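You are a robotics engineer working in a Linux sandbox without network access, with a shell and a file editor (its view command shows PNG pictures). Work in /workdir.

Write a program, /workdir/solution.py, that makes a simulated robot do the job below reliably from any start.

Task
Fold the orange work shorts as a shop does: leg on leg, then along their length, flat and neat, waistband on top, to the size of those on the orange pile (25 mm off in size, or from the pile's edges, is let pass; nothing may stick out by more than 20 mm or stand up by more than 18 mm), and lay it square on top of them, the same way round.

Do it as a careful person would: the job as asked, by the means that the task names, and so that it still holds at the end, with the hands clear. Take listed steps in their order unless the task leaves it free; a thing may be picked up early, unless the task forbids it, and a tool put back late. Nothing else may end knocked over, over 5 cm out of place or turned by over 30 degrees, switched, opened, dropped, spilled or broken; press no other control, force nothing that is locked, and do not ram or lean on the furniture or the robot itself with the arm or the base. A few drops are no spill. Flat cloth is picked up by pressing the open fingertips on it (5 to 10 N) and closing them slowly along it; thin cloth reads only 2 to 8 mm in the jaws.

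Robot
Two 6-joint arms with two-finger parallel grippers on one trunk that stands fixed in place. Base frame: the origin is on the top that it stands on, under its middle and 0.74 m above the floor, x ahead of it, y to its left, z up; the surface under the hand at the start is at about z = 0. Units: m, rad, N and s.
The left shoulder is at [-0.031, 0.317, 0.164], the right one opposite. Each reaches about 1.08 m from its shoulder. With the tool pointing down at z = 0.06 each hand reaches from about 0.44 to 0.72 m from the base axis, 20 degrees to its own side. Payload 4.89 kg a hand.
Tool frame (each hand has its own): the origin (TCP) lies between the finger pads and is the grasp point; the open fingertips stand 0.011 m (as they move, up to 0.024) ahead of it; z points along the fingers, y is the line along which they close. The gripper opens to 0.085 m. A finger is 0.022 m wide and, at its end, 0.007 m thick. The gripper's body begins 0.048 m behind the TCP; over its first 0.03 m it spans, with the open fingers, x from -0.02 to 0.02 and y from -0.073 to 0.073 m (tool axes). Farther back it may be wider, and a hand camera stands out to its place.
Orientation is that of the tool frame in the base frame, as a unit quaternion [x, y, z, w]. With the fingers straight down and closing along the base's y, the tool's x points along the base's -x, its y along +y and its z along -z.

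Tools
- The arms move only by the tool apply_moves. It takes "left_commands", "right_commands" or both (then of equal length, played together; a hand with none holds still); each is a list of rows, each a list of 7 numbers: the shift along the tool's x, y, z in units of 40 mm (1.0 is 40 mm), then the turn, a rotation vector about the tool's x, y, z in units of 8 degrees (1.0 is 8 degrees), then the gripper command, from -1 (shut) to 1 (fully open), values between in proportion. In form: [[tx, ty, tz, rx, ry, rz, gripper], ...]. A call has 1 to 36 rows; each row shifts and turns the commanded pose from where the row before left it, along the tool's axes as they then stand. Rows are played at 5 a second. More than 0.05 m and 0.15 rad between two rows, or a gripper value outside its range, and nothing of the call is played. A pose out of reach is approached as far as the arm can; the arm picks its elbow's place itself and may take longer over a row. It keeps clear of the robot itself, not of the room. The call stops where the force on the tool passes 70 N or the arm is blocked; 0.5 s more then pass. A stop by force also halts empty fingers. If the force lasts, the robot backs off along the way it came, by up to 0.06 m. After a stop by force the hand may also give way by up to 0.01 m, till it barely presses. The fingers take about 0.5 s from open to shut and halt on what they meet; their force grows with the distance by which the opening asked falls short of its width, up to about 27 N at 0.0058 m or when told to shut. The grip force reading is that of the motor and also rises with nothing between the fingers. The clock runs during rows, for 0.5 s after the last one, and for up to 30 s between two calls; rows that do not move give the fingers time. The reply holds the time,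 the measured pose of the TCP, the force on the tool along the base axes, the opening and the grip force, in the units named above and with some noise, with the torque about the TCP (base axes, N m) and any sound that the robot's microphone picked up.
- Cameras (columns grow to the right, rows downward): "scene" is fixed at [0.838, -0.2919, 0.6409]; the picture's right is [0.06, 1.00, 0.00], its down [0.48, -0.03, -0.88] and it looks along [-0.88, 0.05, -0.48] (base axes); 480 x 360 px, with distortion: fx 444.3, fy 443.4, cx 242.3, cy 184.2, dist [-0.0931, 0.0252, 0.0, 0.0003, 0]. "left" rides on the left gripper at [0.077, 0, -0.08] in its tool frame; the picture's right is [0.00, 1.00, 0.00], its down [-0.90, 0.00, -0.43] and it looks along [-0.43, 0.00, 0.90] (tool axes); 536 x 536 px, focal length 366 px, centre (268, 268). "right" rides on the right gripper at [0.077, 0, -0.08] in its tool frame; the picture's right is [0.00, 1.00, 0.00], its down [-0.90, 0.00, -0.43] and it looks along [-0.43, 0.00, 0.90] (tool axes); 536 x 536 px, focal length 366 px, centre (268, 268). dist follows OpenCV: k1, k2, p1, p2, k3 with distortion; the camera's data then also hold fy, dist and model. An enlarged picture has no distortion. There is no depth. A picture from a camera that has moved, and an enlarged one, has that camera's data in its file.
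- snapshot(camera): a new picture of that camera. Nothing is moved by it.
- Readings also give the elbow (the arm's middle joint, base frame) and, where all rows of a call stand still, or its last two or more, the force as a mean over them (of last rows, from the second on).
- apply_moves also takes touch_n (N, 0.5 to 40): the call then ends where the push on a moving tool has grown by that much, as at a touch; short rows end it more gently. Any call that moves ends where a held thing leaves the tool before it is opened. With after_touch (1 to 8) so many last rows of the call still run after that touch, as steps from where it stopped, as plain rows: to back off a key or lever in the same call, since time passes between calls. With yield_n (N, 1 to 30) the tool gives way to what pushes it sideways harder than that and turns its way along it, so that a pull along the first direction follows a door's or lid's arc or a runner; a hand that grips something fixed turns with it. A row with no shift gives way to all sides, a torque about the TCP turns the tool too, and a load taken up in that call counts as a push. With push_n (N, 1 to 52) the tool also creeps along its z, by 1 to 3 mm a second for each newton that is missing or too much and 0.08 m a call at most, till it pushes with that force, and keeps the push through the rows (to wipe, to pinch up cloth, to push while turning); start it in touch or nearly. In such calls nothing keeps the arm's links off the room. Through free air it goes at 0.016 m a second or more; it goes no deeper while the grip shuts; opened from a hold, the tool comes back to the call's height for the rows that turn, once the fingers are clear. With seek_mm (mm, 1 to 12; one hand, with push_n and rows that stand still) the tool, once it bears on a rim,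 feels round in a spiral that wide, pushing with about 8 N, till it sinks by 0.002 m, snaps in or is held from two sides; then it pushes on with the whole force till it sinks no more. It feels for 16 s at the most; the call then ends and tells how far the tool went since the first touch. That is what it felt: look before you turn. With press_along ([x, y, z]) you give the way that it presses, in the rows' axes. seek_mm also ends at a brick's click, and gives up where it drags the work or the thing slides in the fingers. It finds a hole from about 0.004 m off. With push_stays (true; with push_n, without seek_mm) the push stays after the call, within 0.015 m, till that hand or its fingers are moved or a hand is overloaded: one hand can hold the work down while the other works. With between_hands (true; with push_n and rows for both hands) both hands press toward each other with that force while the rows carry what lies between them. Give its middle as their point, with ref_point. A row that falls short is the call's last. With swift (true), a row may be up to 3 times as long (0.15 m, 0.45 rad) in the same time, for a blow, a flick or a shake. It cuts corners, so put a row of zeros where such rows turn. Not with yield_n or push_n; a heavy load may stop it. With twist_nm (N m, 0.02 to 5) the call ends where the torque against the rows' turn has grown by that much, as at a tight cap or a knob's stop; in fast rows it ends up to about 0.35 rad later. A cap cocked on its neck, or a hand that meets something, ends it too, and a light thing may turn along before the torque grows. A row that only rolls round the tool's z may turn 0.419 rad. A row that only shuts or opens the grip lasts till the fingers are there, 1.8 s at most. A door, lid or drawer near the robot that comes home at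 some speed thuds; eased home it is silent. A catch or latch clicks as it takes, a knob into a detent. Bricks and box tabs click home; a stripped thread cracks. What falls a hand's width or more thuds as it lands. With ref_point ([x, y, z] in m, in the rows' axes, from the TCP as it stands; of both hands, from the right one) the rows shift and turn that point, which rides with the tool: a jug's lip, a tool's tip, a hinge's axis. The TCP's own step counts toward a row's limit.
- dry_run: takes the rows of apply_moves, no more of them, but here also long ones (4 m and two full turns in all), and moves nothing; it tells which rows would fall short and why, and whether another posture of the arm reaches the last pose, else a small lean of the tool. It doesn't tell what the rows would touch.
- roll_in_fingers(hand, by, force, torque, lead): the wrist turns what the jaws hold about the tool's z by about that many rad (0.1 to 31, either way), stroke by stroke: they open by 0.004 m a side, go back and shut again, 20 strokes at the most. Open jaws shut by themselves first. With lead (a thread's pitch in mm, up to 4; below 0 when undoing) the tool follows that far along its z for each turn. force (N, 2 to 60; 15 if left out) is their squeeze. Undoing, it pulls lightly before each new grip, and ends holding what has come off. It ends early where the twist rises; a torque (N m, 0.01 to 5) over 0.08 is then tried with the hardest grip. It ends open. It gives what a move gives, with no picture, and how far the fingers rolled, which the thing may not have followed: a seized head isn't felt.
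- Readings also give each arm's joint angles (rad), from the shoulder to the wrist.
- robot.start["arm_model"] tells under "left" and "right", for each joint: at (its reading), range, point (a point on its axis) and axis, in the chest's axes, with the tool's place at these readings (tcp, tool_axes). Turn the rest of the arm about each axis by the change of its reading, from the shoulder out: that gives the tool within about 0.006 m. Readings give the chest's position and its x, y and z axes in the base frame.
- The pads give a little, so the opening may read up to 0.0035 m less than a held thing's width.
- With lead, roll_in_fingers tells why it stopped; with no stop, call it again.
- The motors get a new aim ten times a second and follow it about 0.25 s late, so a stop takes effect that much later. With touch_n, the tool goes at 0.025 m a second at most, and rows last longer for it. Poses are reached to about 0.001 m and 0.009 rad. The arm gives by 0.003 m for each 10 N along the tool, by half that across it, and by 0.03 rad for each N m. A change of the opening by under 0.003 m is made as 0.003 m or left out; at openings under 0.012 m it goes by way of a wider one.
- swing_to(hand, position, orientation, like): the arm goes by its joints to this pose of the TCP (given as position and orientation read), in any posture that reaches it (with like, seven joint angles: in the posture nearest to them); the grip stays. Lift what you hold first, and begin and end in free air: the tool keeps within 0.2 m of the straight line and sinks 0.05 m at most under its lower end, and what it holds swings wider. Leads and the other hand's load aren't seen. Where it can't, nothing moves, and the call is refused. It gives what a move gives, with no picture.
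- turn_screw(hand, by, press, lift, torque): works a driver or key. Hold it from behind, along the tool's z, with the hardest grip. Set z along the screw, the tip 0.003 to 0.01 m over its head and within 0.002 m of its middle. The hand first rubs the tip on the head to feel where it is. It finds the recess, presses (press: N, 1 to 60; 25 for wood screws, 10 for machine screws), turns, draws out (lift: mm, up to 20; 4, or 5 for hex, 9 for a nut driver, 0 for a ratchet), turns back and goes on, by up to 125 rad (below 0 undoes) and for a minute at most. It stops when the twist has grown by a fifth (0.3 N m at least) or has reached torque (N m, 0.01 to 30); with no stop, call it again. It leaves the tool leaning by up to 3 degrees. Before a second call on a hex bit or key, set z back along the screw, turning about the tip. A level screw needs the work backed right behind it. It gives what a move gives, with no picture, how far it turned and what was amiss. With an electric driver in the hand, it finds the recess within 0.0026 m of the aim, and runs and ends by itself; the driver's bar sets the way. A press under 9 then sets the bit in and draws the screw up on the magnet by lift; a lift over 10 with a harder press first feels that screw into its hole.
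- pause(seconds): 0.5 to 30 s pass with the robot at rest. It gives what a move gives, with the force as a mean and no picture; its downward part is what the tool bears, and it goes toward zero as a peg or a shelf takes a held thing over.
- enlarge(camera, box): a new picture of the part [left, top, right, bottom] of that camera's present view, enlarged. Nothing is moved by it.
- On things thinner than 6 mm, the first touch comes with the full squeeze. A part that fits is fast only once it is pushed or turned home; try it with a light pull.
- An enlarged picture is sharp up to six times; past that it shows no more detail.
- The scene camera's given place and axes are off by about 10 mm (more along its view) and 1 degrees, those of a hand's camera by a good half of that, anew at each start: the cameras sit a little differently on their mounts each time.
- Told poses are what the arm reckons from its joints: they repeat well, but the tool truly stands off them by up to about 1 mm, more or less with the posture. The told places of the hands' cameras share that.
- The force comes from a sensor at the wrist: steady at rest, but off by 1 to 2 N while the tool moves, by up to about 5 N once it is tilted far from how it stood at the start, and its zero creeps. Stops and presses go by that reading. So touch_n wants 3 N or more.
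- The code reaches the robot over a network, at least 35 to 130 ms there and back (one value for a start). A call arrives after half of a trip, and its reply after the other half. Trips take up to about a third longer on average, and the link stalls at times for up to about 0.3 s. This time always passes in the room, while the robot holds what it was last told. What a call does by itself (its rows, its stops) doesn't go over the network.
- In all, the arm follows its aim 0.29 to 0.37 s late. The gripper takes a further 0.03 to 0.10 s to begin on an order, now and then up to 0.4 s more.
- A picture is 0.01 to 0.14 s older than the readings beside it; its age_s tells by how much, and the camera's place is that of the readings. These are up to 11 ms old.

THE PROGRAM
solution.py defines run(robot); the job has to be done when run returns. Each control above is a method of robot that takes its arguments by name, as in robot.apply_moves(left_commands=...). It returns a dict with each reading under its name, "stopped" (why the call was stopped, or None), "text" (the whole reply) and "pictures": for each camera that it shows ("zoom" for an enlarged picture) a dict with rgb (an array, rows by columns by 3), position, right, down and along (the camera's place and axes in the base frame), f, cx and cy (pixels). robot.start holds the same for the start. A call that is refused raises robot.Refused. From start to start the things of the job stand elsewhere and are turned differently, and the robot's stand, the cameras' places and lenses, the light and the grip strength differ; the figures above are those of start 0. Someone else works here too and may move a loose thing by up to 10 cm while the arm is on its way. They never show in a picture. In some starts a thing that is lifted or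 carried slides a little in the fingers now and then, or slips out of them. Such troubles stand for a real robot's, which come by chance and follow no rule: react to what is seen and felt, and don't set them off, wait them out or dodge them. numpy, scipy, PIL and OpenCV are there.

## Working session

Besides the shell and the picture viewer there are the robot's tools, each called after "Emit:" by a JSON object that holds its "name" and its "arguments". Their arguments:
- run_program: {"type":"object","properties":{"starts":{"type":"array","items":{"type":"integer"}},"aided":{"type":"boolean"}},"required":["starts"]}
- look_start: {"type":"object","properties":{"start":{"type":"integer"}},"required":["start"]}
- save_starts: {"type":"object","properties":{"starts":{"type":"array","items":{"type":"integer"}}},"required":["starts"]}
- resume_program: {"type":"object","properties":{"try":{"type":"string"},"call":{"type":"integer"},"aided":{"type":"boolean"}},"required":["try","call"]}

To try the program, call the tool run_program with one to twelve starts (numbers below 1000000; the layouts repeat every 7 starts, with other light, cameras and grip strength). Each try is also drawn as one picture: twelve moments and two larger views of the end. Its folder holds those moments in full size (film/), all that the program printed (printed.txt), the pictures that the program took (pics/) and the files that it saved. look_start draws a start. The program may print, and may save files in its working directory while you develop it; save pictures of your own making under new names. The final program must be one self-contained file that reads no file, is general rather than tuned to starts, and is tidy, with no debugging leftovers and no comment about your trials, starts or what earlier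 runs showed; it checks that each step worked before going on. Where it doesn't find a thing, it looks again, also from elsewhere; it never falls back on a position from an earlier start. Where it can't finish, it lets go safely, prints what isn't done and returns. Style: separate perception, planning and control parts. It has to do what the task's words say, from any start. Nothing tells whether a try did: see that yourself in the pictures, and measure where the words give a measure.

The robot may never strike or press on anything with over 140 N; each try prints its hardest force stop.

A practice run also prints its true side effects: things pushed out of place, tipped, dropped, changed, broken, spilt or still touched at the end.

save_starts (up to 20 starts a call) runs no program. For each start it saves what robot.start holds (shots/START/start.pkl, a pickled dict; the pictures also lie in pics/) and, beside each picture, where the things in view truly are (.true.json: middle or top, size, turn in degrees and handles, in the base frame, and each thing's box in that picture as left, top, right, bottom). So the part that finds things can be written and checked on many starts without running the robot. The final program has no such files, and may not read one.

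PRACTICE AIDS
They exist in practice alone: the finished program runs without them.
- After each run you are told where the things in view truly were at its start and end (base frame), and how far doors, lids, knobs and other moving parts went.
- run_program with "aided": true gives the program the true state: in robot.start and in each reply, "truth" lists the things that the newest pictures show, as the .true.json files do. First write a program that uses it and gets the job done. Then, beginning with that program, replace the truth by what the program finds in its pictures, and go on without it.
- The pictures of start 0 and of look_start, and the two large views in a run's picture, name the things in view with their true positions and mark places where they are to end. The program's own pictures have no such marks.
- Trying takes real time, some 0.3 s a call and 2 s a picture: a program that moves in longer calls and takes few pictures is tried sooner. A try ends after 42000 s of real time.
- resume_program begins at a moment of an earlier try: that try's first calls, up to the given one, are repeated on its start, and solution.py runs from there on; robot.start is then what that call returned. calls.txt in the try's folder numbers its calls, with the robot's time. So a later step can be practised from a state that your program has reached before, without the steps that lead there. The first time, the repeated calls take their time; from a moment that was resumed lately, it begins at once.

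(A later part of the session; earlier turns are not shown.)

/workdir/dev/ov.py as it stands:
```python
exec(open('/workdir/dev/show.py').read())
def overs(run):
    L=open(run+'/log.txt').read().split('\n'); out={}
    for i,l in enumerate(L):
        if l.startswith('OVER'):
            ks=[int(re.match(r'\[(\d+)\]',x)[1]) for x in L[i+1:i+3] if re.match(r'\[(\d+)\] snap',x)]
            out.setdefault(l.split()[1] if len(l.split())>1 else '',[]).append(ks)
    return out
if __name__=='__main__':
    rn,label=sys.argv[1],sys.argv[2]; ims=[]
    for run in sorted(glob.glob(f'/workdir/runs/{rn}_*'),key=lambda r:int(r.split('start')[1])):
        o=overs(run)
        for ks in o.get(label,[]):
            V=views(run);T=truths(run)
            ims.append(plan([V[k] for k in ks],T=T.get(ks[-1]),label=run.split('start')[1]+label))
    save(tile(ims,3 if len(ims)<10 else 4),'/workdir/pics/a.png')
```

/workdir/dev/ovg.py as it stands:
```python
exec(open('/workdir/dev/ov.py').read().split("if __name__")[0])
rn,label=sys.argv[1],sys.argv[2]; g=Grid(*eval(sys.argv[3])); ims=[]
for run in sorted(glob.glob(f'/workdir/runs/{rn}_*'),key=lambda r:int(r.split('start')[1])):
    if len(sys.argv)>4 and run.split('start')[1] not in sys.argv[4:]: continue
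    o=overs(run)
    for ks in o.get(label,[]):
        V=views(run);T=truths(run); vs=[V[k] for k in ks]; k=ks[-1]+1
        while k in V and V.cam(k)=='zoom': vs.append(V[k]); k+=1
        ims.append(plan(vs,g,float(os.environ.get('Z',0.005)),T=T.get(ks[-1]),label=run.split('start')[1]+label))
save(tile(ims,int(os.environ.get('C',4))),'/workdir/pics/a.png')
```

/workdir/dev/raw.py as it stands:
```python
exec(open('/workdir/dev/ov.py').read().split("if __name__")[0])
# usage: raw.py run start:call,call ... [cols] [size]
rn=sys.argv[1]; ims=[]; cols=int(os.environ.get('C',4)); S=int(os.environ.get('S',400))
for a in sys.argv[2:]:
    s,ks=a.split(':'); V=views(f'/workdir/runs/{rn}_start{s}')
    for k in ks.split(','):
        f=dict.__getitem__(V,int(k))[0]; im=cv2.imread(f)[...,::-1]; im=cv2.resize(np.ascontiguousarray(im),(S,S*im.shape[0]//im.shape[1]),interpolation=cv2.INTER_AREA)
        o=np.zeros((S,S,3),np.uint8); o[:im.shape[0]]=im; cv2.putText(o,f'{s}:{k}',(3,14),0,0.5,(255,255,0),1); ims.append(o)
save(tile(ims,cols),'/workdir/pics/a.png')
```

View /workdir/pics/a.png

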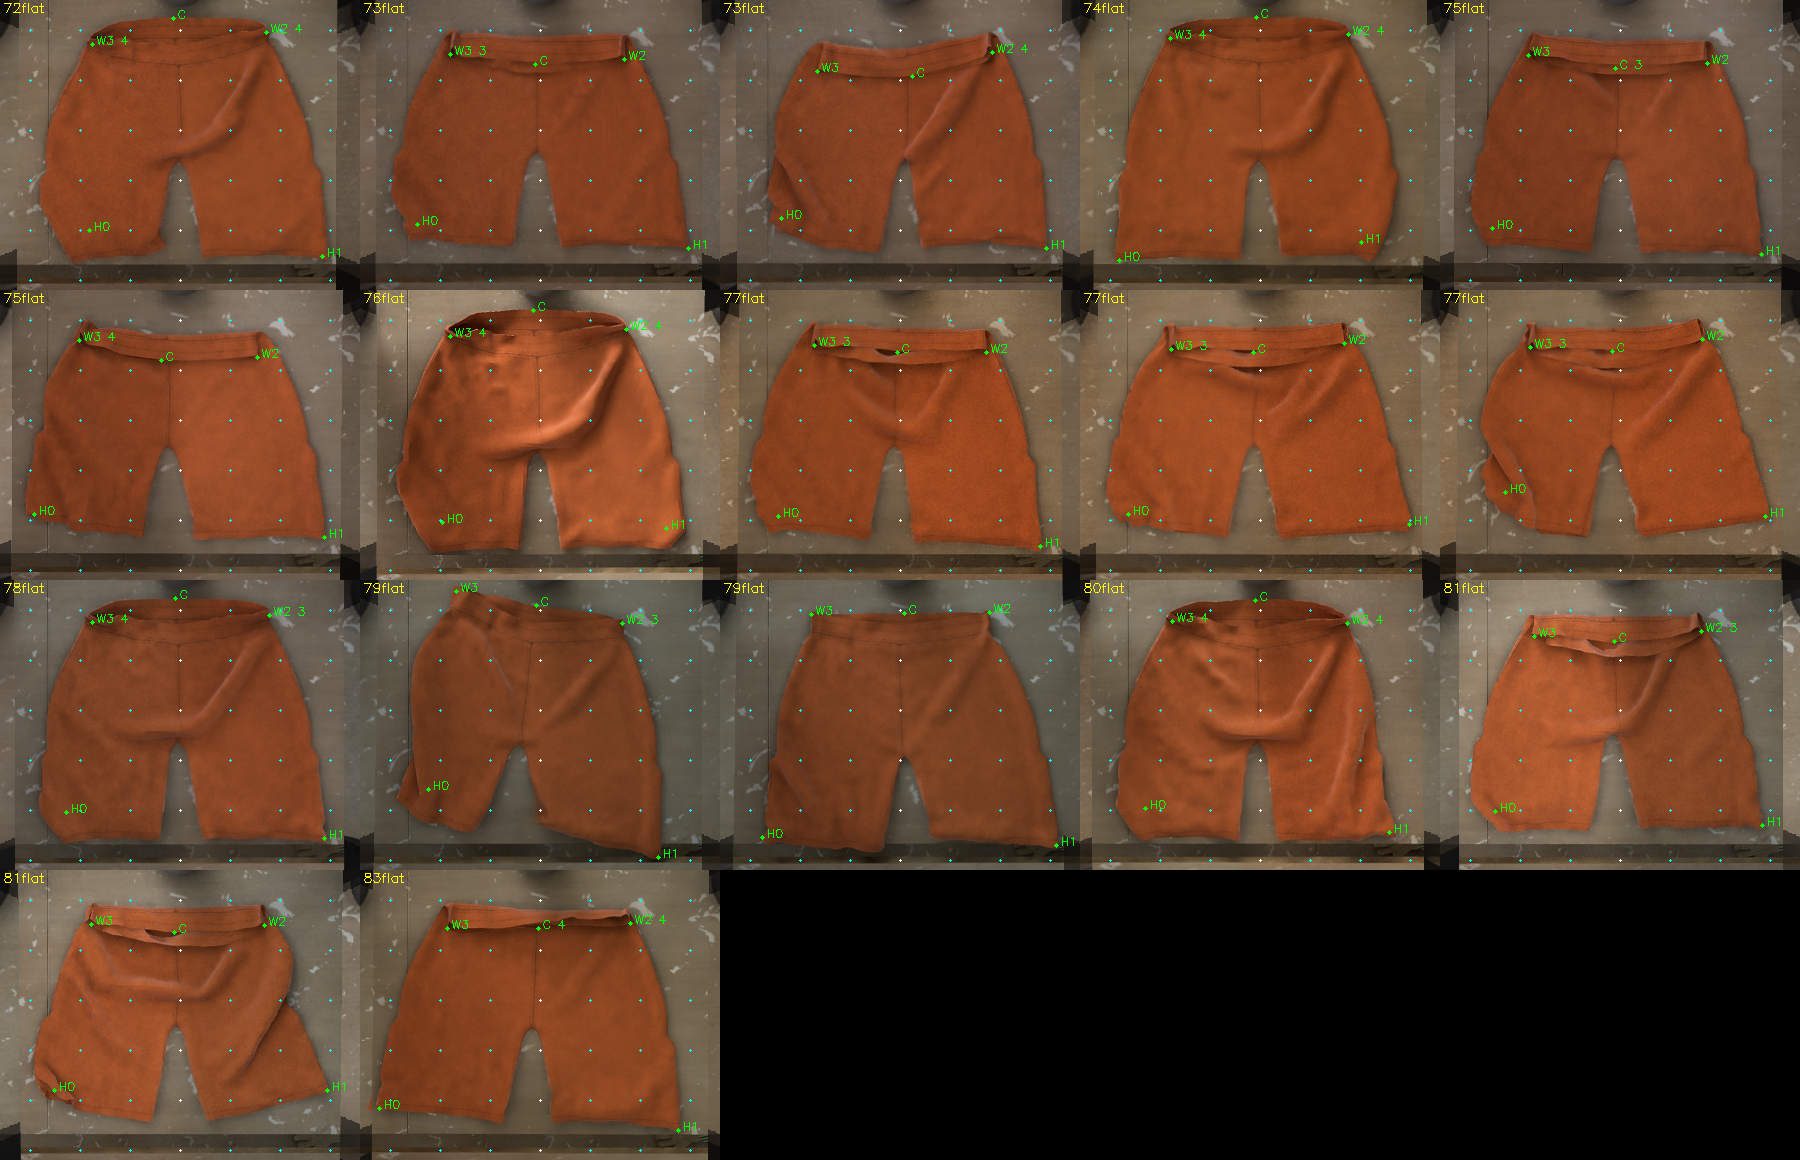

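```bash
cd /workdir; awk '/^def run/,0' runs/015_start60/solution.py | cut -c1-260 | head -70; C=4 python3 dev/ovg.py 015 flat "0.04,0.62,-0.36,0.36,0.002"
```

```text
def run(robot):
    robot = Spy(robot); job = Job(robot); a = job.arms; k = start_no() % 12
    job.survey()
    if not to_waistband(job, (0.16, -0.13), 0.003, 90): return
    if not spread(job, job.overview(False, 'HH'), k): return
    views = job.overview(False, 'flat', x=0.32, via={h: [pose((0.2, 0.17 * SIDE[h]), 0.25)] for h in HANDS})
    if not mountain(job, views, k): return
    views = job.overview(True, 'half', 0.32, x=0.42, via={h: [pose(z=0.25)] for h in HANDS})
    strip = patches(views, z=0.008)[0]; F, score = strip.fit(STRIP_SHAPE, range(-130, -69, 5)); own = F.own(strip.points)
    log('STRIP', F.origin, F.angle, score, 'u', own[:, 0].min(), own[:, 0].max(), 'v', own[:, 1].min(), own[:, 1].max(), 'truth', F.own(robot.corners()[:, :2]).ravel())
    if score < 0.5: return
    home, pile = fetch(job, min(-0.13, strip.points[:, 1].min() - 0.175))
    if not cross(job, strip, F, pile, k): return
    job.overview(True, 'packet', box(pile)[0][1], x=0.38, via={h: [pose(z=0.25)] for h in HANDS})
    log('PACKET', pile.own(np.r_[robot.corners()[:, :2], [robot.truth['neck'][:2]]]).ravel(), robot.truth)
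    a.move({'left': pose((0.36, 0.42), 0.35), 'right': pose(z=0.35)}, 0.6)
    put_back(job, pile, home)
```

View /workdir/pics/a.png

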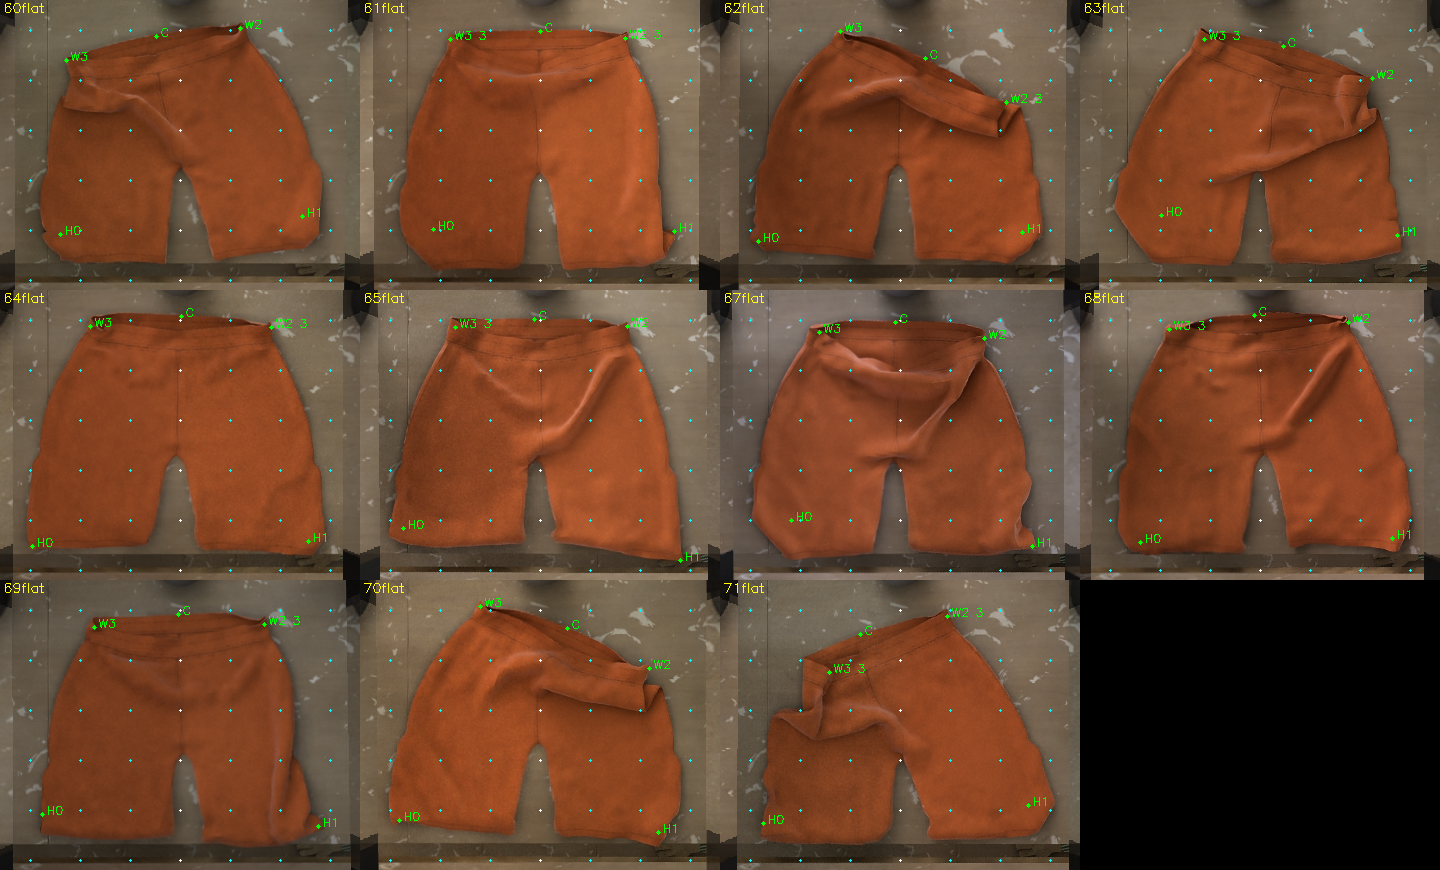

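```bash
cd /workdir; awk '/^def spread/,/^def mountain/' runs/015_start60/solution.py | cut -c1-300; grep -h -E "^\[(2[4-9]|3[0-2])\] t" runs/015_start6[0-4]/log.txt | cut -c1-200; cat dev/t11.py; cat dev/kin.py | head -120
```

```text
def spread(job, views, k):
    a = job.arms; patch = patches(views)[0]; F, score = patch.fit(WAIST_SHAPE); log('WAIST', F.origin, F.angle, score)
    if score < 0.68: return
    gap, inset = ((0.05, 0.017), (0.04, 0.009))[k % 2]; grips = {}
    ends = patch.span(F, 0.022); sign = 1 if F.u[1] > 0 else -1
    for h in HANDS:
        s = SIDE[h] * sign; u = np.clip(ends[s > 0], -0.182, 0.182) - s * 0.024
        grips[h] = Grip(F.at((u, inset)), yaw_near(bearing(-s * F.u), h), gap=gap)
    if not pinch(job, grips): return
    half = np.linalg.norm(grips['left'].xy - grips['right'].xy) / 2
    a.move(chain({h: pose(z=0.1) for h in HANDS}, {h: pose((0.45, SIDE[h] * half), 0.53, -90 * SIDE[h]) for h in HANDS}), 0.4)
    half = (job.stretch(0.39) - 0.008) / 2; job.shake(HANDS); log('HANG'); job.both()
    end = {h: pose((0.12, SIDE[h] * half - 0.005), 0.018, lean=(0, 10 * SIDE[h])) for h in HANDS}
    a.move(chain(pair(0.55, -0.005, 0.51, half), pair(0.555, -0.005, 0.455, half), pair(0.33, -0.005, 0.26, half), end), 0.3)
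    if (k // 2) % 2: let_go(job, 0.005, {h: np.array([0, 0.0]) for h in HANDS}, 0.085)
    else: let_go(job, 0.005, {h: np.array([-0.025, 0.0]) for h in HANDS}, 0.06)
    return True
def mountain(job, views, k):
[24] t=42.9 (15 rows 4.8s, real 93) | l [0.448 0.129 0.027] F[-2.4, -2.5, 11.3] g8.0 | r [ 0.443 -0.185  0.027] F[-1.7, -0.4, 8.3] g9.9  
[25] t=45.9 (8 rows 3.0s, real 78) | l [0.448 0.158 0.55 ] F[0.2, -0.2, -1.3] g2.9 | r [ 0.447 -0.156  0.551] F[0.1, 0.8, -1.9] g9.6  
[26] t=47.4 (2 rows 1.5s, real 27) | l [0.45  0.166 0.552] F[0.0, -3.8, -1.6] g2.9 | r [ 0.447 -0.165  0.552] F[0.0, 3.0, -1.7] g9.6 stopped in row 1 (left hand): the force on the tool changed by as m
[27] t=49.8 (9 rows 2.4s, real 49) | l [0.449 0.167 0.552] F[0.4, -4.0, -1.8] g2.9 | r [ 0.448 -0.165  0.552] F[-0.3, 3.2, -1.5] g9.6  
[30] t=54.3 (14 rows 4.5s, real 113) | l [0.118 0.153 0.045] F[0.9, -0.1, -0.2] g2.9 | r [ 0.121 -0.164  0.043] F[0.4, -0.4, -0.2] g9.6  
[31] t=56.7 (9 rows 2.4s, real 65) | l [0.096 0.153 0.1  ] F[0.4, 0.2, -1.2] g60.0 | r [ 0.095 -0.163  0.099] F[0.4, -0.1, -1.1] g60.0  
[24] t=42.6 (14 rows 4.1s, real 54) | l [0.431 0.144 0.027] F[-2.4, 0.2, 9.0] g4.1 | r [ 0.44  -0.169  0.027] F[-2.5, -1.2, 8.4] g9.2  
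[25] t=45.0 (8 rows 2.4s, real 57) | l [0.448 0.154 0.551] F[-0.1, -0.3, -1.8] g3.7 | r [ 0.45  -0.159  0.549] F[-0.9, 0.7, -1.4] g9.2  
[26] t=46.5 (2 rows 1.5s, real 27) | l [0.449 0.163 0.551] F[0.0, -3.3, -1.5] g3.7 | r [ 0.45  -0.165  0.552] F[0.0, 3.2, -1.3] g9.2 stopped in row 1 (left hand): the force on the tool changed by as m
[27] t=49.0 (9 rows 2.5s, real 45) | l [0.449 0.163 0.551] F[-0.2, -3.2, -1.7] g3.7 | r [ 0.45  -0.165  0.552] F[-0.5, 3.4, -1.0] g9.2  
[30] t=52.9 (14 rows 3.9s, real 76) | l [0.122 0.152 0.043] F[0.9, -1.3, 0.4] g3.7 | r [ 0.119 -0.164  0.043] F[0.4, 0.8, 0.2] g9.2  
[31] t=55.5 (9 rows 2.6s, real 58) | l [0.095 0.152 0.101] F[0.6, -0.7, 0.3] g59.8 | r [ 0.095 -0.162  0.1  ] F[-0.9, 0.4, 0.0] g60.5  
[24] t=42.9 (15 rows 4.1s, real 70) | l [0.447 0.125 0.027] F[-2.3, 0.8, 8.0] g8.4 | r [ 0.429 -0.187  0.027] F[-1.4, -0.9, 7.2] g3.6  
[25] t=45.4 (8 rows 2.5s, real 72) | l [0.451 0.157 0.551] F[-0.1, -0.3, -1.9] g2.7 | r [ 0.451 -0.158  0.549] F[-0.3, 0.0, -1.4] g3.6  
[26] t=46.8 (2 rows 1.4s, real 33) | l [0.45  0.164 0.552] F[0.1, -1.4, -1.0] g2.7 | r [ 0.45  -0.165  0.551] F[-0.5, 0.3, -0.9] g3.6 stopped in row 1 (left hand): the force on the tool changed by as 
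[27] t=49.3 (9 rows 2.5s, real 58) | l [0.451 0.164 0.552] F[-0.2, -0.9, -1.7] g2.7 | r [ 0.45  -0.165  0.551] F[-0.6, 1.1, -1.1] g3.6  
[30] t=52.9 (14 rows 3.6s, real 93) | l [0.117 0.155 0.044] F[0.6, -0.4, 0.4] g2.7 | r [ 0.119 -0.16   0.044] F[1.0, -0.6, 0.3] g3.6  
[31] t=55.4 (9 rows 2.5s, real 69) | l [0.12  0.153 0.092] F[-0.3, -0.2, -0.6] g85.2 | r [ 0.12  -0.164  0.092] F[0.1, -0.6, -0.3] g85.2  
[24] t=42.8 (15 rows 4.0s, real 63) | l [0.46  0.165 0.027] F[-2.1, 0.0, 12.1] g9.1 | r [ 0.471 -0.139  0.027] F[-2.1, -1.1, 8.3] g8.1  
[25] t=45.1 (8 rows 2.3s, real 60) | l [0.447 0.15  0.549] F[-0.3, -0.9, -1.1] g9.1 | r [ 0.447 -0.149  0.55 ] F[-0.2, 0.6, -1.2] g8.1  
[26] t=46.8 (2 rows 1.7s, real 34) | l [0.449 0.163 0.552] F[-0.7, -4.1, -0.7] g9.1 | r [ 0.449 -0.163  0.551] F[-0.1, 3.3, -1.0] g6.5 stopped in row 1 (left hand): the force on the tool changed by as
[27] t=49.3 (9 rows 2.5s, real 48) | l [0.449 0.163 0.553] F[-0.7, -3.7, -1.1] g9.1 | r [ 0.449 -0.162  0.552] F[-0.3, 3.1, -1.5] g6.5  
[30] t=52.9 (14 rows 3.6s, real 80) | l [0.119 0.152 0.044] F[0.7, 0.1, 0.0] g9.1 | r [ 0.121 -0.16   0.042] F[0.6, 0.7, 0.5] g6.0  
[31] t=55.4 (9 rows 2.5s, real 63) | l [0.121 0.151 0.092] F[0.0, 0.5, -0.2] g84.8 | r [ 0.12  -0.161  0.093] F[0.0, 0.7, -0.7] g85.3  
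[24] t=43.5 (14 rows 3.9s, real 65) | l [0.415 0.129 0.027] F[-3.5, 0.8, 13.4] g8.3 | r [ 0.414 -0.188  0.027] F[-0.9, -0.4, 7.8] g5.6  
[25] t=46.0 (8 rows 2.5s, real 69) | l [0.448 0.156 0.55 ] F[-0.2, -1.0, -0.8] g2.9 | r [ 0.45  -0.159  0.549] F[0.1, 0.4, -1.0] g5.1  
[26] t=47.5 (2 rows 1.5s, real 38) | l [0.45  0.169 0.554] F[-0.3, -0.8, -1.1] g2.9 | r [ 0.45  -0.17   0.554] F[0.2, 0.1, -1.1] g3.2 stopped in row 2 (right hand): the force on the tool changed by as
[27] t=50.0 (9 rows 2.5s, real 57) | l [0.45  0.169 0.554] F[-0.4, -0.7, -1.1] g2.9 | r [ 0.45  -0.169  0.554] F[0.1, 0.6, -1.1] g3.2  
[30] t=53.6 (14 rows 3.6s, real 94) | l [0.12  0.16  0.043] F[-0.2, -0.1, 0.3] g2.9 | r [ 0.119 -0.168  0.043] F[1.1, 0.2, 0.5] g3.2  
[31] t=56.1 (9 rows 2.5s, real 66) | l [0.095 0.156 0.101] F[-0.6, -0.1, -0.2] g60.5 | r [ 0.095 -0.167  0.1  ] F[0.1, -0.2, 0.3] g59.5  
import sys,pickle,os
exec(open('/workdir/solution.py').read()); Rot=Rotation
exec(open('/workdir/dev/kin.py').read())
_src=open('/workdir/dev/fake.py').read(); exec(_src[_src.index('class Fake'):].replace("print('   q',*(s.q[h].round(2) for h in cmd),'  !!!! '+str(bad) if bad else '')","bad={k:v for k,v in worst.items() if 'dq' not in k and v[0]<(float(os.environ.get('PG',0.035)) if k=='pair' else 0.015)}; bad and print('  !!!! '+str(bad),[f.name for f in traceback.extract_stack()[-9:-4] if f.name not in ('call','new','go','move','play','send')])").replace("s.state[h+'_finger_gap']=round(0.0425*(r[6]+1),4)","s.state[h+'_finger_gap']=max(0.006,round(0.0425*(r[6]+1),4))"))
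r=Fake(0); r.state['text']=''; r.state['stopped']=None
for h in HANDS: r.start['pictures'].setdefault(h,r.start['pictures']['scene'])
mount_errors=lambda v:{h:np.zeros(6) for h in HANDS}; pickle.dump=lambda *a:0; zooms=lambda *a:0
E=lambda k,d:eval(os.environ.get(k,d))
HALF=np.r_[[(0,0)],SEAM,[(0.045,0.48),(0,0.29)]]
heap=np.array([(0,-0.25),(0.2,-0.2),(0.21,-0.07),(0,-0.1)])*(1,E('MIR','1'))
M=[[heap]]; PF=[folded_about(np.array(E('P','[0.207,-0.688]')),180+E('Y','6'))]; S=dict(lays=0,trails=0,fail=E('FAIL','0'))
def patches(views,z,grid=BETWEEN_ARMS):
    m=np.zeros(grid.x.shape,np.uint8)
    for p in (M[0] if grid is not RIGHT_WING else [PF[0].at(FOLDED_SHAPE)]): cv2.fillPoly(m,[grid.cells(p).round().astype(np.int32)],1)
    return [Patch(m>0,grid)]
hook(None,'push_paths',lambda out,p,g:PF.__setitem__(0,folded_about(middle(g)+np.random.randn(2)*0.006,g.angle+np.random.randn()*4)))
def _trail(job,holder,long):
    s=SIDE[holder]; y=s*(0.13 if long else 0.15 if S['trails']==0 and not E('LONG','0') else 0.03); S['trails']+=1; x=E('TX','0.3')
    M[0]=[np.array([(x,y),(x+0.08,y+s*0.15),(0.4,s*0.48),(x-0.08,y+s*0.15)])]
hook(Job,'trail',before=_trail)
_st=Hands.stretch; Hands.stretch=lambda s,most,force:_st(s,most-0.015 if most<0.5 else most,force)
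def ov(*a,**k):
    label=LABELS.get(sys._getframe(2).f_code.co_name)
    if label=='HH': F=Frame((0.47,E('HY','0')),180+E('HA','0')); M[0]=[F.at(HALF),F.at(HALF*(-1,1))]
    if label=='flat':
        S['F']=F=Frame((0.1,E('FY','0')),E('FA','0')); h=HALF*((0.85,1) if E('RELAY','0') and S['lays']==0 else (1,1)); S['lays']+=1; M[0]=[F.at(h),F.at(HALF*(-1,1))]
    if label=='half': M[0]=[S['F'].at(HALF*(1.03,1))]
    if label=='packet': M[0]=[FOLDING_PLACE.at([(0,0),(0.18,0),(0.2,0.07),(0.305,0.07),(0.275,0.272),(0,0.272)])]
    if label=='placed': M[0]=[PF[0].at(FOLDED_SHAPE*(1.3 if S['fail'] else 1,1))]; S['fail']=0
    if label=='after': M[0]=[heap*(1,E('MIR','1'))+(0.25,0.45)]
    LABEL[0]=label; log('OVER',label)
Eyes.overview=Eyes.overview.__closure__[[c for c in Eyes.overview.__code__.co_freevars].index('old')].cell_contents; hook(Eyes,'overview',before=ov)
_v=variant
def variant(k):
    global PATIENCE
    _v(k); PATIENCE=900
run(r)
class Chain:
    """Forward and inverse kinematics of one arm, from the robot's own arm model."""
    def __init__(s, start, hand):
        m=start['arm_model'][hand]; use=[0,1,3,4,5,6]
        C=np.array(start['chest axes'],float).T; o=np.array(start['chest position'],float)
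        s.q0=np.array(m['at'])[use]; s.lim=np.array(m['range'])[use]
        s.pt=np.array(m['point'])[use]@C.T+o; s.ax=np.array(m['axis'])[use]@C.T
        s.ax/=np.linalg.norm(s.ax,axis=1)[:,None]
        s.tcp=C@m['tcp']+o; s.R0=Rot.from_matrix(C@np.array(m['tool_axes']).T).as_matrix()
        s.K=[np.array([[0,-a[2],a[1]],[a[2],0,-a[0]],[-a[1],a[0],0]]) for a in s.ax]
    def fk(s,q):
        R=np.eye(3); t=np.zeros(3); P=[];A=[]
        for i in range(6):
            P.append(R@s.pt[i]+t); A.append(R@s.ax[i]); d=q[i]-s.q0[i]; K=s.K[i]
            r=np.eye(3)+np.sin(d)*K+(1-np.cos(d))*K@K
            t=t+R@(s.pt[i]-r@s.pt[i]); R=R@r
        return R@s.tcp+t, R@s.R0, np.array(P), np.array(A)
    def ik(s,p,R,q,n=30):
        q=np.array(q,float)
        for _ in range(n):
            x,Q,P,A=s.fk(q); e=np.r_[p-x,0.3*cv2.Rodrigues(R@Q.T)[0].ravel()]
            if np.linalg.norm(e)<3e-4: break
            J=np.vstack([np.cross(A,x-P).T,0.3*A.T])
            d=J.T@np.linalg.solve(J@J.T+1e-4*np.eye(6),e)
            q=np.clip(q+d*min(1,0.3/np.abs(d).max()),s.lim[:,0],s.lim[:,1])
        return q,np.linalg.norm(e)
    def balls(s,q):
        x,R,P,A=s.fk(q); out=[]
        def cap(a,b,r,n): out.extend(np.r_[a+(b-a)*t,r] for t in np.linspace(0,1,n))
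        side=(P[1]-P[0])/np.linalg.norm(P[1]-P[0])
        cap(P[0]-[0,0,0.09],P[0],0.075,2); cap(P[0],P[1],0.05,3)
        cap(P[1],P[2],0.058,7); cap(P[2]+0.02*side,P[2]-0.131*side,0.065,3); cap(P[2]-0.131*side,P[3],0.048,8)
        cap(P[3]-0.01*side,P[4],0.055,3); cap(P[4],P[5],0.055,3); cap(P[5]-0.01*R[:,2],x-0.13*R[:,2],0.052,3)
        for l in ([0,0,-0.1,0.04],[0,0,-0.055,0.025],[0,0,-0.01,0.013],[0.077,0,-0.09,0.03],[0,0.05,-0.05,0.025],[0,-0.05,-0.05,0.025]):
            out.append(np.r_[x+R@l[:3],l[3]])
        return np.array(out)
def joints(reading,h): return np.array(reading[h+'_joint angles'])[[0,1,3,4,5,6]]
def room_gap(B):
    B=B[5:]
    dx=np.maximum(0.58-B[:,0],B[:,0]-0.66).clip(0); dz=(B[:,2]-0.28).clip(0)
    return dict(wall=(np.hypot(dx,dz)-B[:,3]).min(), table=(B[:,2]-B[:,3]).min()+0.012, pole=(np.hypot(B[:,0],B[:,1])-0.018-B[:,3]).min(), bracket=(np.linalg.norm((np.abs(B[:,:3]-[-0.02,0,0.06])-[0.098,0.03,0.045]).clip(0),axis=1)-B[:,3]).min())
def pair_gap(B,C): return (np.linalg.norm(B[:,None,:3]-C[None,:,:3],axis=2)-B[:,None,3]-C[None,:,3]).min()
def self_gap(B): return pair_gap(B[:12],B[29:])
def who(B,C):
    D=np.linalg.norm(B[:,None,:3]-C[None,:,:3],axis=2)-B[:,None,3]-C[None,:,3]; i,j=np.unravel_index(D.argmin(),D.shape); return i,j,B[i].round(2),C[j].round(2),D.min().round(3)
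_pg=pair_gap
def pair_gap(B,C):
    g=_pg(B,C)
    if g<0.035 and len(B)==len(C) and os.environ.get('WHO'): print('   who',*who(B,C))
    return g
```

```bash
cd /workdir; grep -H -E "TIP|SPAN 0.[56]" runs/017_*/log.txt | sed 's/runs.017_start//; s/.log.txt//' ; grep -H -B4 -A2 "stopped in row 15" runs/017_*/log.txt | sed 's/runs.017_start//; s/.log.txt//' | cut -c1-330; grep -l "left the tool" runs/*/log.txt | wc -l;  grep -H "left the tool" runs/01[3-7]*/log.txt | cut -c1-220
```

```text
84:TIP [ 0.439 -0.157] right short L 0.50 H1 0.007 H0 0.187
84:TIP [0.308 0.131] left long L 0.71 H0 0.011 W3 0.101
84:SPAN 0.63
85:TIP [ 0.419 -0.149] right short L 0.51 H1 0.006 H0 0.213
85:TIP [0.405 0.133] left long L 0.70 H0 0.004 W3 0.105
85:SPAN 0.63
86:TIP [ 0.417 -0.149] right short L 0.51 H1 0.007 H0 0.224
86:TIP [0.292 0.15 ] left long L 0.70 H0 0.025 W3 0.091
86:SPAN 0.63
87:TIP [ 0.423 -0.157] right short L 0.50 H1 0.005 H0 0.196
87:TIP [0.315 0.131] left long L 0.71 H0 0.011 W3 0.164
87:SPAN 0.63
87:TIP [ 0.427 -0.323] right short L 0.34 H0 0.007 W2 0.103
87:TIP [0.319 0.135] left long L 0.71 H1 0.003 W2 0.129
87:SPAN 0.63
88:TIP [ 0.422 -0.151] right short L 0.51 H1 0.006 H0 0.209
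88:TIP [0.343 0.127] left long L 0.71 H0 0.023 W3 0.145
88:SPAN 0.63
88:TIP [ 0.312 -0.307] right short L 0.37 W3 0.006 W2 0.039
88:TIP [0.437 0.385] left long L 0.45 H1 0.004 H0 0.137
89:TIP [ 0.396 -0.145] right short L 0.52 H1 0.008 H0 0.222
89:TIP [0.299 0.137] left long L 0.71 H0 0.008 W3 0.091
89:SPAN 0.63
90:TIP [ 0.428 -0.159] right short L 0.50 H1 0.006 H0 0.189
90:TIP [0.42  0.127] left long L 0.71 H0 0.008 W3 0.132
90:SPAN 0.63
90:TIP [0.414 0.389] left short L 0.27 H0 0.033 H1 0.1
91:TIP [ 0.423 -0.159] right short L 0.50 H1 0.003 H0 0.185
91:TIP [0.257 0.143] left long L 0.71 H0 0.008 W3 0.154
91:SPAN 0.63
91:TIP [ 0.412 -0.361] right short L 0.30 H0 0.009 W2 0.053
91:TIP [ 0.464 -0.177] right short L 0.49 H1 0.013 H0 0.121
91:TIP [0.363 0.194] left long L 0.65 W3 0.009 H0 0.047
91:SPAN 0.628
92:TIP [ 0.439 -0.157] right short L 0.50 H1 0.006 H0 0.191
92:TIP [0.282 0.151] left long L 0.70 H0 0.035 W3 0.109
92:SPAN 0.63
93:TIP [ 0.426 -0.159] right short L 0.50 H1 0.008 H0 0.2
93:TIP [0.379 0.141] left long L 0.70 H0 0.006 W3 0.103
93:SPAN 0.63
94:TIP [ 0.435 -0.153] right short L 0.51 H1 0.011 H0 0.181
94:TIP [0.38  0.265] left long L 0.57 W3 0.009 H0 0.16
94:TIP [ 0.343 -0.191] right long L 0.65 H1 0.005 H0 0.275
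94:SPAN 0.621
94:TIP [ 0.391 -0.24 ] right short L 0.42 W2 0.009 H1 0.118
94:TIP [0.299 0.199] left long L 0.65 H0 0.011 H1 0.3
94:SPAN 0.628
94:TIP [ 0.314 -0.375] right short L 0.31 W2 0.003 H0 0.144
94:TIP [0.305 0.255] left long L 0.59 H0 0.009 W3 0.38
94:TIP [ 0.472 -0.185] right long L 0.66 H1 0.012 W2 0.225
94:SPAN 0.62
95:TIP [ 0.408 -0.147] right short L 0.51 H1 0.005 H0 0.223
95:TIP [0.433 0.133] left long L 0.71 H0 0.014 W3 0.104
95:SPAN 0.63
95:TIP [ 0.373 -0.157] right short L 0.50 H0 0.009 H1 0.065
95:TIP [ 0.396 -0.185] right short L 0.47 H1 0.01 W2 0.251
95:TIP [0.316 0.137] left long L 0.71 H0 0.009 W3 0.105
95:SPAN 0.63
85-[42] snap left H [[0.584, -0.148, 0.014], [0.563, 0.202, 0.018]] W [[0.099, 0.17, 0.008], [0.107, -0.182, 0.006]] C [0.105, -0.009, 0.002] top 0.034
85-[43] snap right H [[0.584, -0.148, 0.014], [0.563, 0.202, 0.018]] W [[0.099, 0.17, 0.008], [0.107, -0.182, 0.006]] C [0.105, -0.009, 0.002] top 0.034
85-FLAT [ 0.107 -0.005] 0.1 0.075 lack [-0.001 -0.002  0.048  0.004  0.061  0.007  0.065  0.015  0.075  0.034  0.069  0.071] crotch 0.285 top 0.034 Wz [0.008 0.006]
85-WAIST [ 0.106 -0.004] 0.5 0.28563433814972955
85:[44] t=91.9 (15 rows 5.0s, real 102) | l [0.133 0.175 0.027] F[-0.6, 0.0, 8.5] g2.8 | r [ 0.137 -0.181  0.028] F[0.7, 1.1, 6.3] g3.5 stopped in row 15 (right hand): the force on the tool passed its limit stops so far: 1, the hardest at 76 N
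85:SAY Taking the job up again: stopped in row 15 (right hand): the force on the tool passed its limit at 76 N (the readings are from after the stop); the commanded pose is now the measured one
85-[45] t=93.4 (2 rows 1.5s, real 43) | l [0.133 0.175 0.027] F[-0.1, 0.3, 3.9] g50.0 | r [ 0.137 -0.182  0.028] F[0.1, -0.1, 2.9] g50.0  stops so far: 1, the hardest at 76 N
85-[46] t=95.2 (6 rows 1.8s, real 36) | l [0.134 0.174 0.403] F[-0.3, -0.2, -0.1] g50.0 | r [ 0.136 -0.18   0.404] F[-0.3, 0.6, -0.3] g49.7  stops so far: 1, the hardest at 76 N
--
85-[57] snap left H [[0.585, -0.146, 0.014], [0.571, 0.25, 0.012]] W [[0.101, 0.167, 0.011], [0.108, -0.178, 0.006]] C [0.109, -0.013, 0.002] top 0.029
85-[58] snap right H [[0.585, -0.146, 0.014], [0.571, 0.25, 0.012]] W [[0.101, 0.167, 0.011], [0.108, -0.178, 0.006]] C [0.109, -0.013, 0.002] top 0.029
85-FLAT [0.109 0.005] -0.5 0.074 lack [-0.004  0.013  0.046 -0.     0.062  0.002  0.064  0.002  0.074  0.015  0.07   0.031] crotch 0.278 top 0.029 Wz [0.011 0.006]
85-WAIST [0.108 0.007] -0.4 0.2775875749655794
85:[59] t=124.3 (15 rows 5.2s, real 97) | l [0.139 0.167 0.027] F[-0.8, -0.4, 7.4] g3.5 | r [ 0.137 -0.172  0.028] F[0.5, 0.4, 5.8] g3.8 stopped in row 15 (left hand): the force on the tool passed its limit  stops so far: 2, the hardest at 76 N
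85:SAY Taking the job up again: stopped in row 15 (left hand): the force on the tool passed its limit at 73 N (the readings are from after the stop); the commanded pose is now the measured one
85-[60] t=126.6 (2 rows 2.3s, real 66) | l [0.139 0.168 0.026] F[0.7, 0.4, 4.0] g50.8 | r [ 0.137 -0.174  0.027] F[-0.1, 0.3, 2.2] g49.7  stops so far: 2, the hardest at 76 N
85-[61] t=128.4 (6 rows 1.8s, real 28) | l [0.139 0.166 0.402] F[0.6, 0.4, -0.6] g50.4 | r [ 0.136 -0.171  0.403] F[0.0, 0.7, -0.6] g50.0  stops so far: 2, the hardest at 76 N
--
87-[33] snap left H [[0.586, -0.13, 0.012], [0.592, 0.143, 0.006]] W [[0.105, 0.159, 0.014], [0.113, -0.181, 0.01]] C [0.107, -0.009, 0.003] top 0.048
87-[34] snap right H [[0.586, -0.13, 0.012], [0.592, 0.143, 0.006]] W [[0.105, 0.159, 0.014], [0.113, -0.181, 0.01]] C [0.107, -0.009, 0.003] top 0.048
87-FLAT [ 0.108 -0.01 ] 1.9 0.09 lack [-0.001  0.005  0.049  0.061  0.069  0.078  0.083  0.08   0.081  0.09   0.064  0.098] crotch 0.284 top 0.048 Wz [0.014 0.01 ]
87-WAIST [ 0.108 -0.012] 1.9 0.28396789157715807
87:[35] t=72.2 (15 rows 5.6s, real 85) | l [0.131 0.162 0.027] F[-1.2, 0.8, 4.5] g2.8 | r [ 0.144 -0.185  0.028] F[1.2, 0.6, 6.7] g2.4 stopped in row 15 (left hand): the force on the tool passed its limit  stops so far: 1, the hardest at 78 N
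87:SAY Taking the job up again: stopped in row 15 (left hand): the force on the tool passed its limit at 78 N (the readings are from after the stop); the commanded pose is now the measured one
87-[36] t=74.2 (2 rows 2.0s, real 48) | l [0.131 0.162 0.026] F[-0.6, 0.9, 2.6] g50.4 | r [ 0.145 -0.186  0.028] F[1.1, 0.7, 4.2] g49.6  stops so far: 1, the hardest at 78 N
87-[37] t=76.1 (6 rows 1.9s, real 34) | l [0.131 0.162 0.402] F[-0.2, 0.2, -0.6] g50.4 | r [ 0.144 -0.184  0.404] F[1.2, -0.1, 0.1] g49.6  stops so far: 1, the hardest at 78 N
7
runs/013_start51/log.txt:[15] t=26.1 (23 rows 4.2s, real 105) | l [0.355 0.382 0.477] F[0.7, -0.8, 1.0] g0.0 | r [ 0.371 -0.178  0.391] F[0.1, -0.6, -0.7] g84.8 stopped in row 18 (left hand): the held thing left the tool
runs/015_start61/log.txt:[38] t=65.2 (17 rows 1.3s, real 34) | l [ 0.169 -0.004  0.183] F[0.3, -0.2, -1.5] g2.4 | r [0.552 0.025 0.18 ] F[-0.4, 0.4, 0.2] g0.0 stopped in row 4 (right hand): the held thing left the tool; 
runs/016_start83/log.txt:[40] t=73.2 (2 rows 2.0s, real 44) | l [0.45  0.196 0.553] F[-0.2, 0.4, -1.9] g4.8 | r [ 0.45  -0.196  0.554] F[0.2, 0.8, 0.2] g0.0 stopped in row 2 (right hand): the held thing left the tool; th
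runs/017_start90/log.txt:[38] t=75.0 (9 rows 1.2s, real 27) | l [0.441 0.186 0.554] F[-0.6, 0.2, -2.3] g3.2 | r [ 0.441 -0.186  0.554] F[-0.5, 0.0, -0.4] g0.0 stopped in row 3 (right hand): the held thing left the tool; 
runs/017_start95/log.txt:[32] t=67.5 (21 rows 3.0s, real 79) | l [0.332 0.135 0.696] F[1.0, 0.6, -0.5] g0.0 | r [ 0.36  -0.346  0.422] F[-0.2, 0.2, 0.1] g85.1 stopped in row 12 (left hand): the held thing left the tool; 
runs/017_start95/log.txt:SAY Taking the job up again: stopped in row 12 (left hand): the held thing left the tool; the commanded pose is now the measured one
```

```bash
cd /workdir; C=4 S=470 python3 dev/raw.py 017 84:52,53,54,55,56,57,58,59 ; grep -n "OVER half" -A2 runs/017_start93/log.txt | cut -c1-60; ls runs/017_start93/pics | grep png | tr '\n' ' '
```

```text
88:OVER half
89-[66] snap left H [[0.551, 0.28, 0.014], [0.56, 0.241, 0.0
90-[67] snap right H [[0.551, 0.28, 0.014], [0.56, 0.241, 0.
000_left.png 000_right.png 000_scene.png 003_left.png 004_right.png 007_left.png 008_right.png 010_left.png 011_right.png 017_left.png 023_right.png 031_left.png 032_right.png 043_left.png 044_right.png 055_left.png 056_right.png 067_left.png 068_right.png 079_left.png 080_right.png 087_left.png 088_right.png 089_zoom.png 090_zoom.png 091_zoom.png 092_zoom.png 093_zoom.png 094_zoom.png 095_zoom.png 096_zoom.png 104_left.png 105_right.png 106_zoom.png 107_zoom.png 108_zoom.png 109_zoom.png 110_zoom.png 111_zoom.png 112_zoom.png 113_zoom.png 116_right.png 121_right.png 126_right.png 133_left.png 134_right.png 135_zoom.png 136_zoom.png 137_zoom.png 138_zoom.png 139_zoom.png 140_zoom.png 141_zoom.png 142_zoom.png 148_right.png 153_right.png 154_right.png Traceback (most recent call last):
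  File "/workdir/dev/raw.py", line 7, in <module>
    f=dict.__getitem__(V,int(k))[0]; im=cv2.imread(f)[...,::-1]; im=cv2.resize(np.ascontiguousarray(im),(S,S*im.shape[0]//im.shape[1]),interpolation=cv2.INTER_AREA)
      ~~~~~~~~~~~~~~~~^^^^^^^^^^
KeyError: 52
```

```bash
cd /workdir; C=4 S=470 python3 dev/raw.py 017 84:41,42,43,44,45,46,47,48 93:68,69,70,71,72,73,74,75
```

```text
(no output)
```

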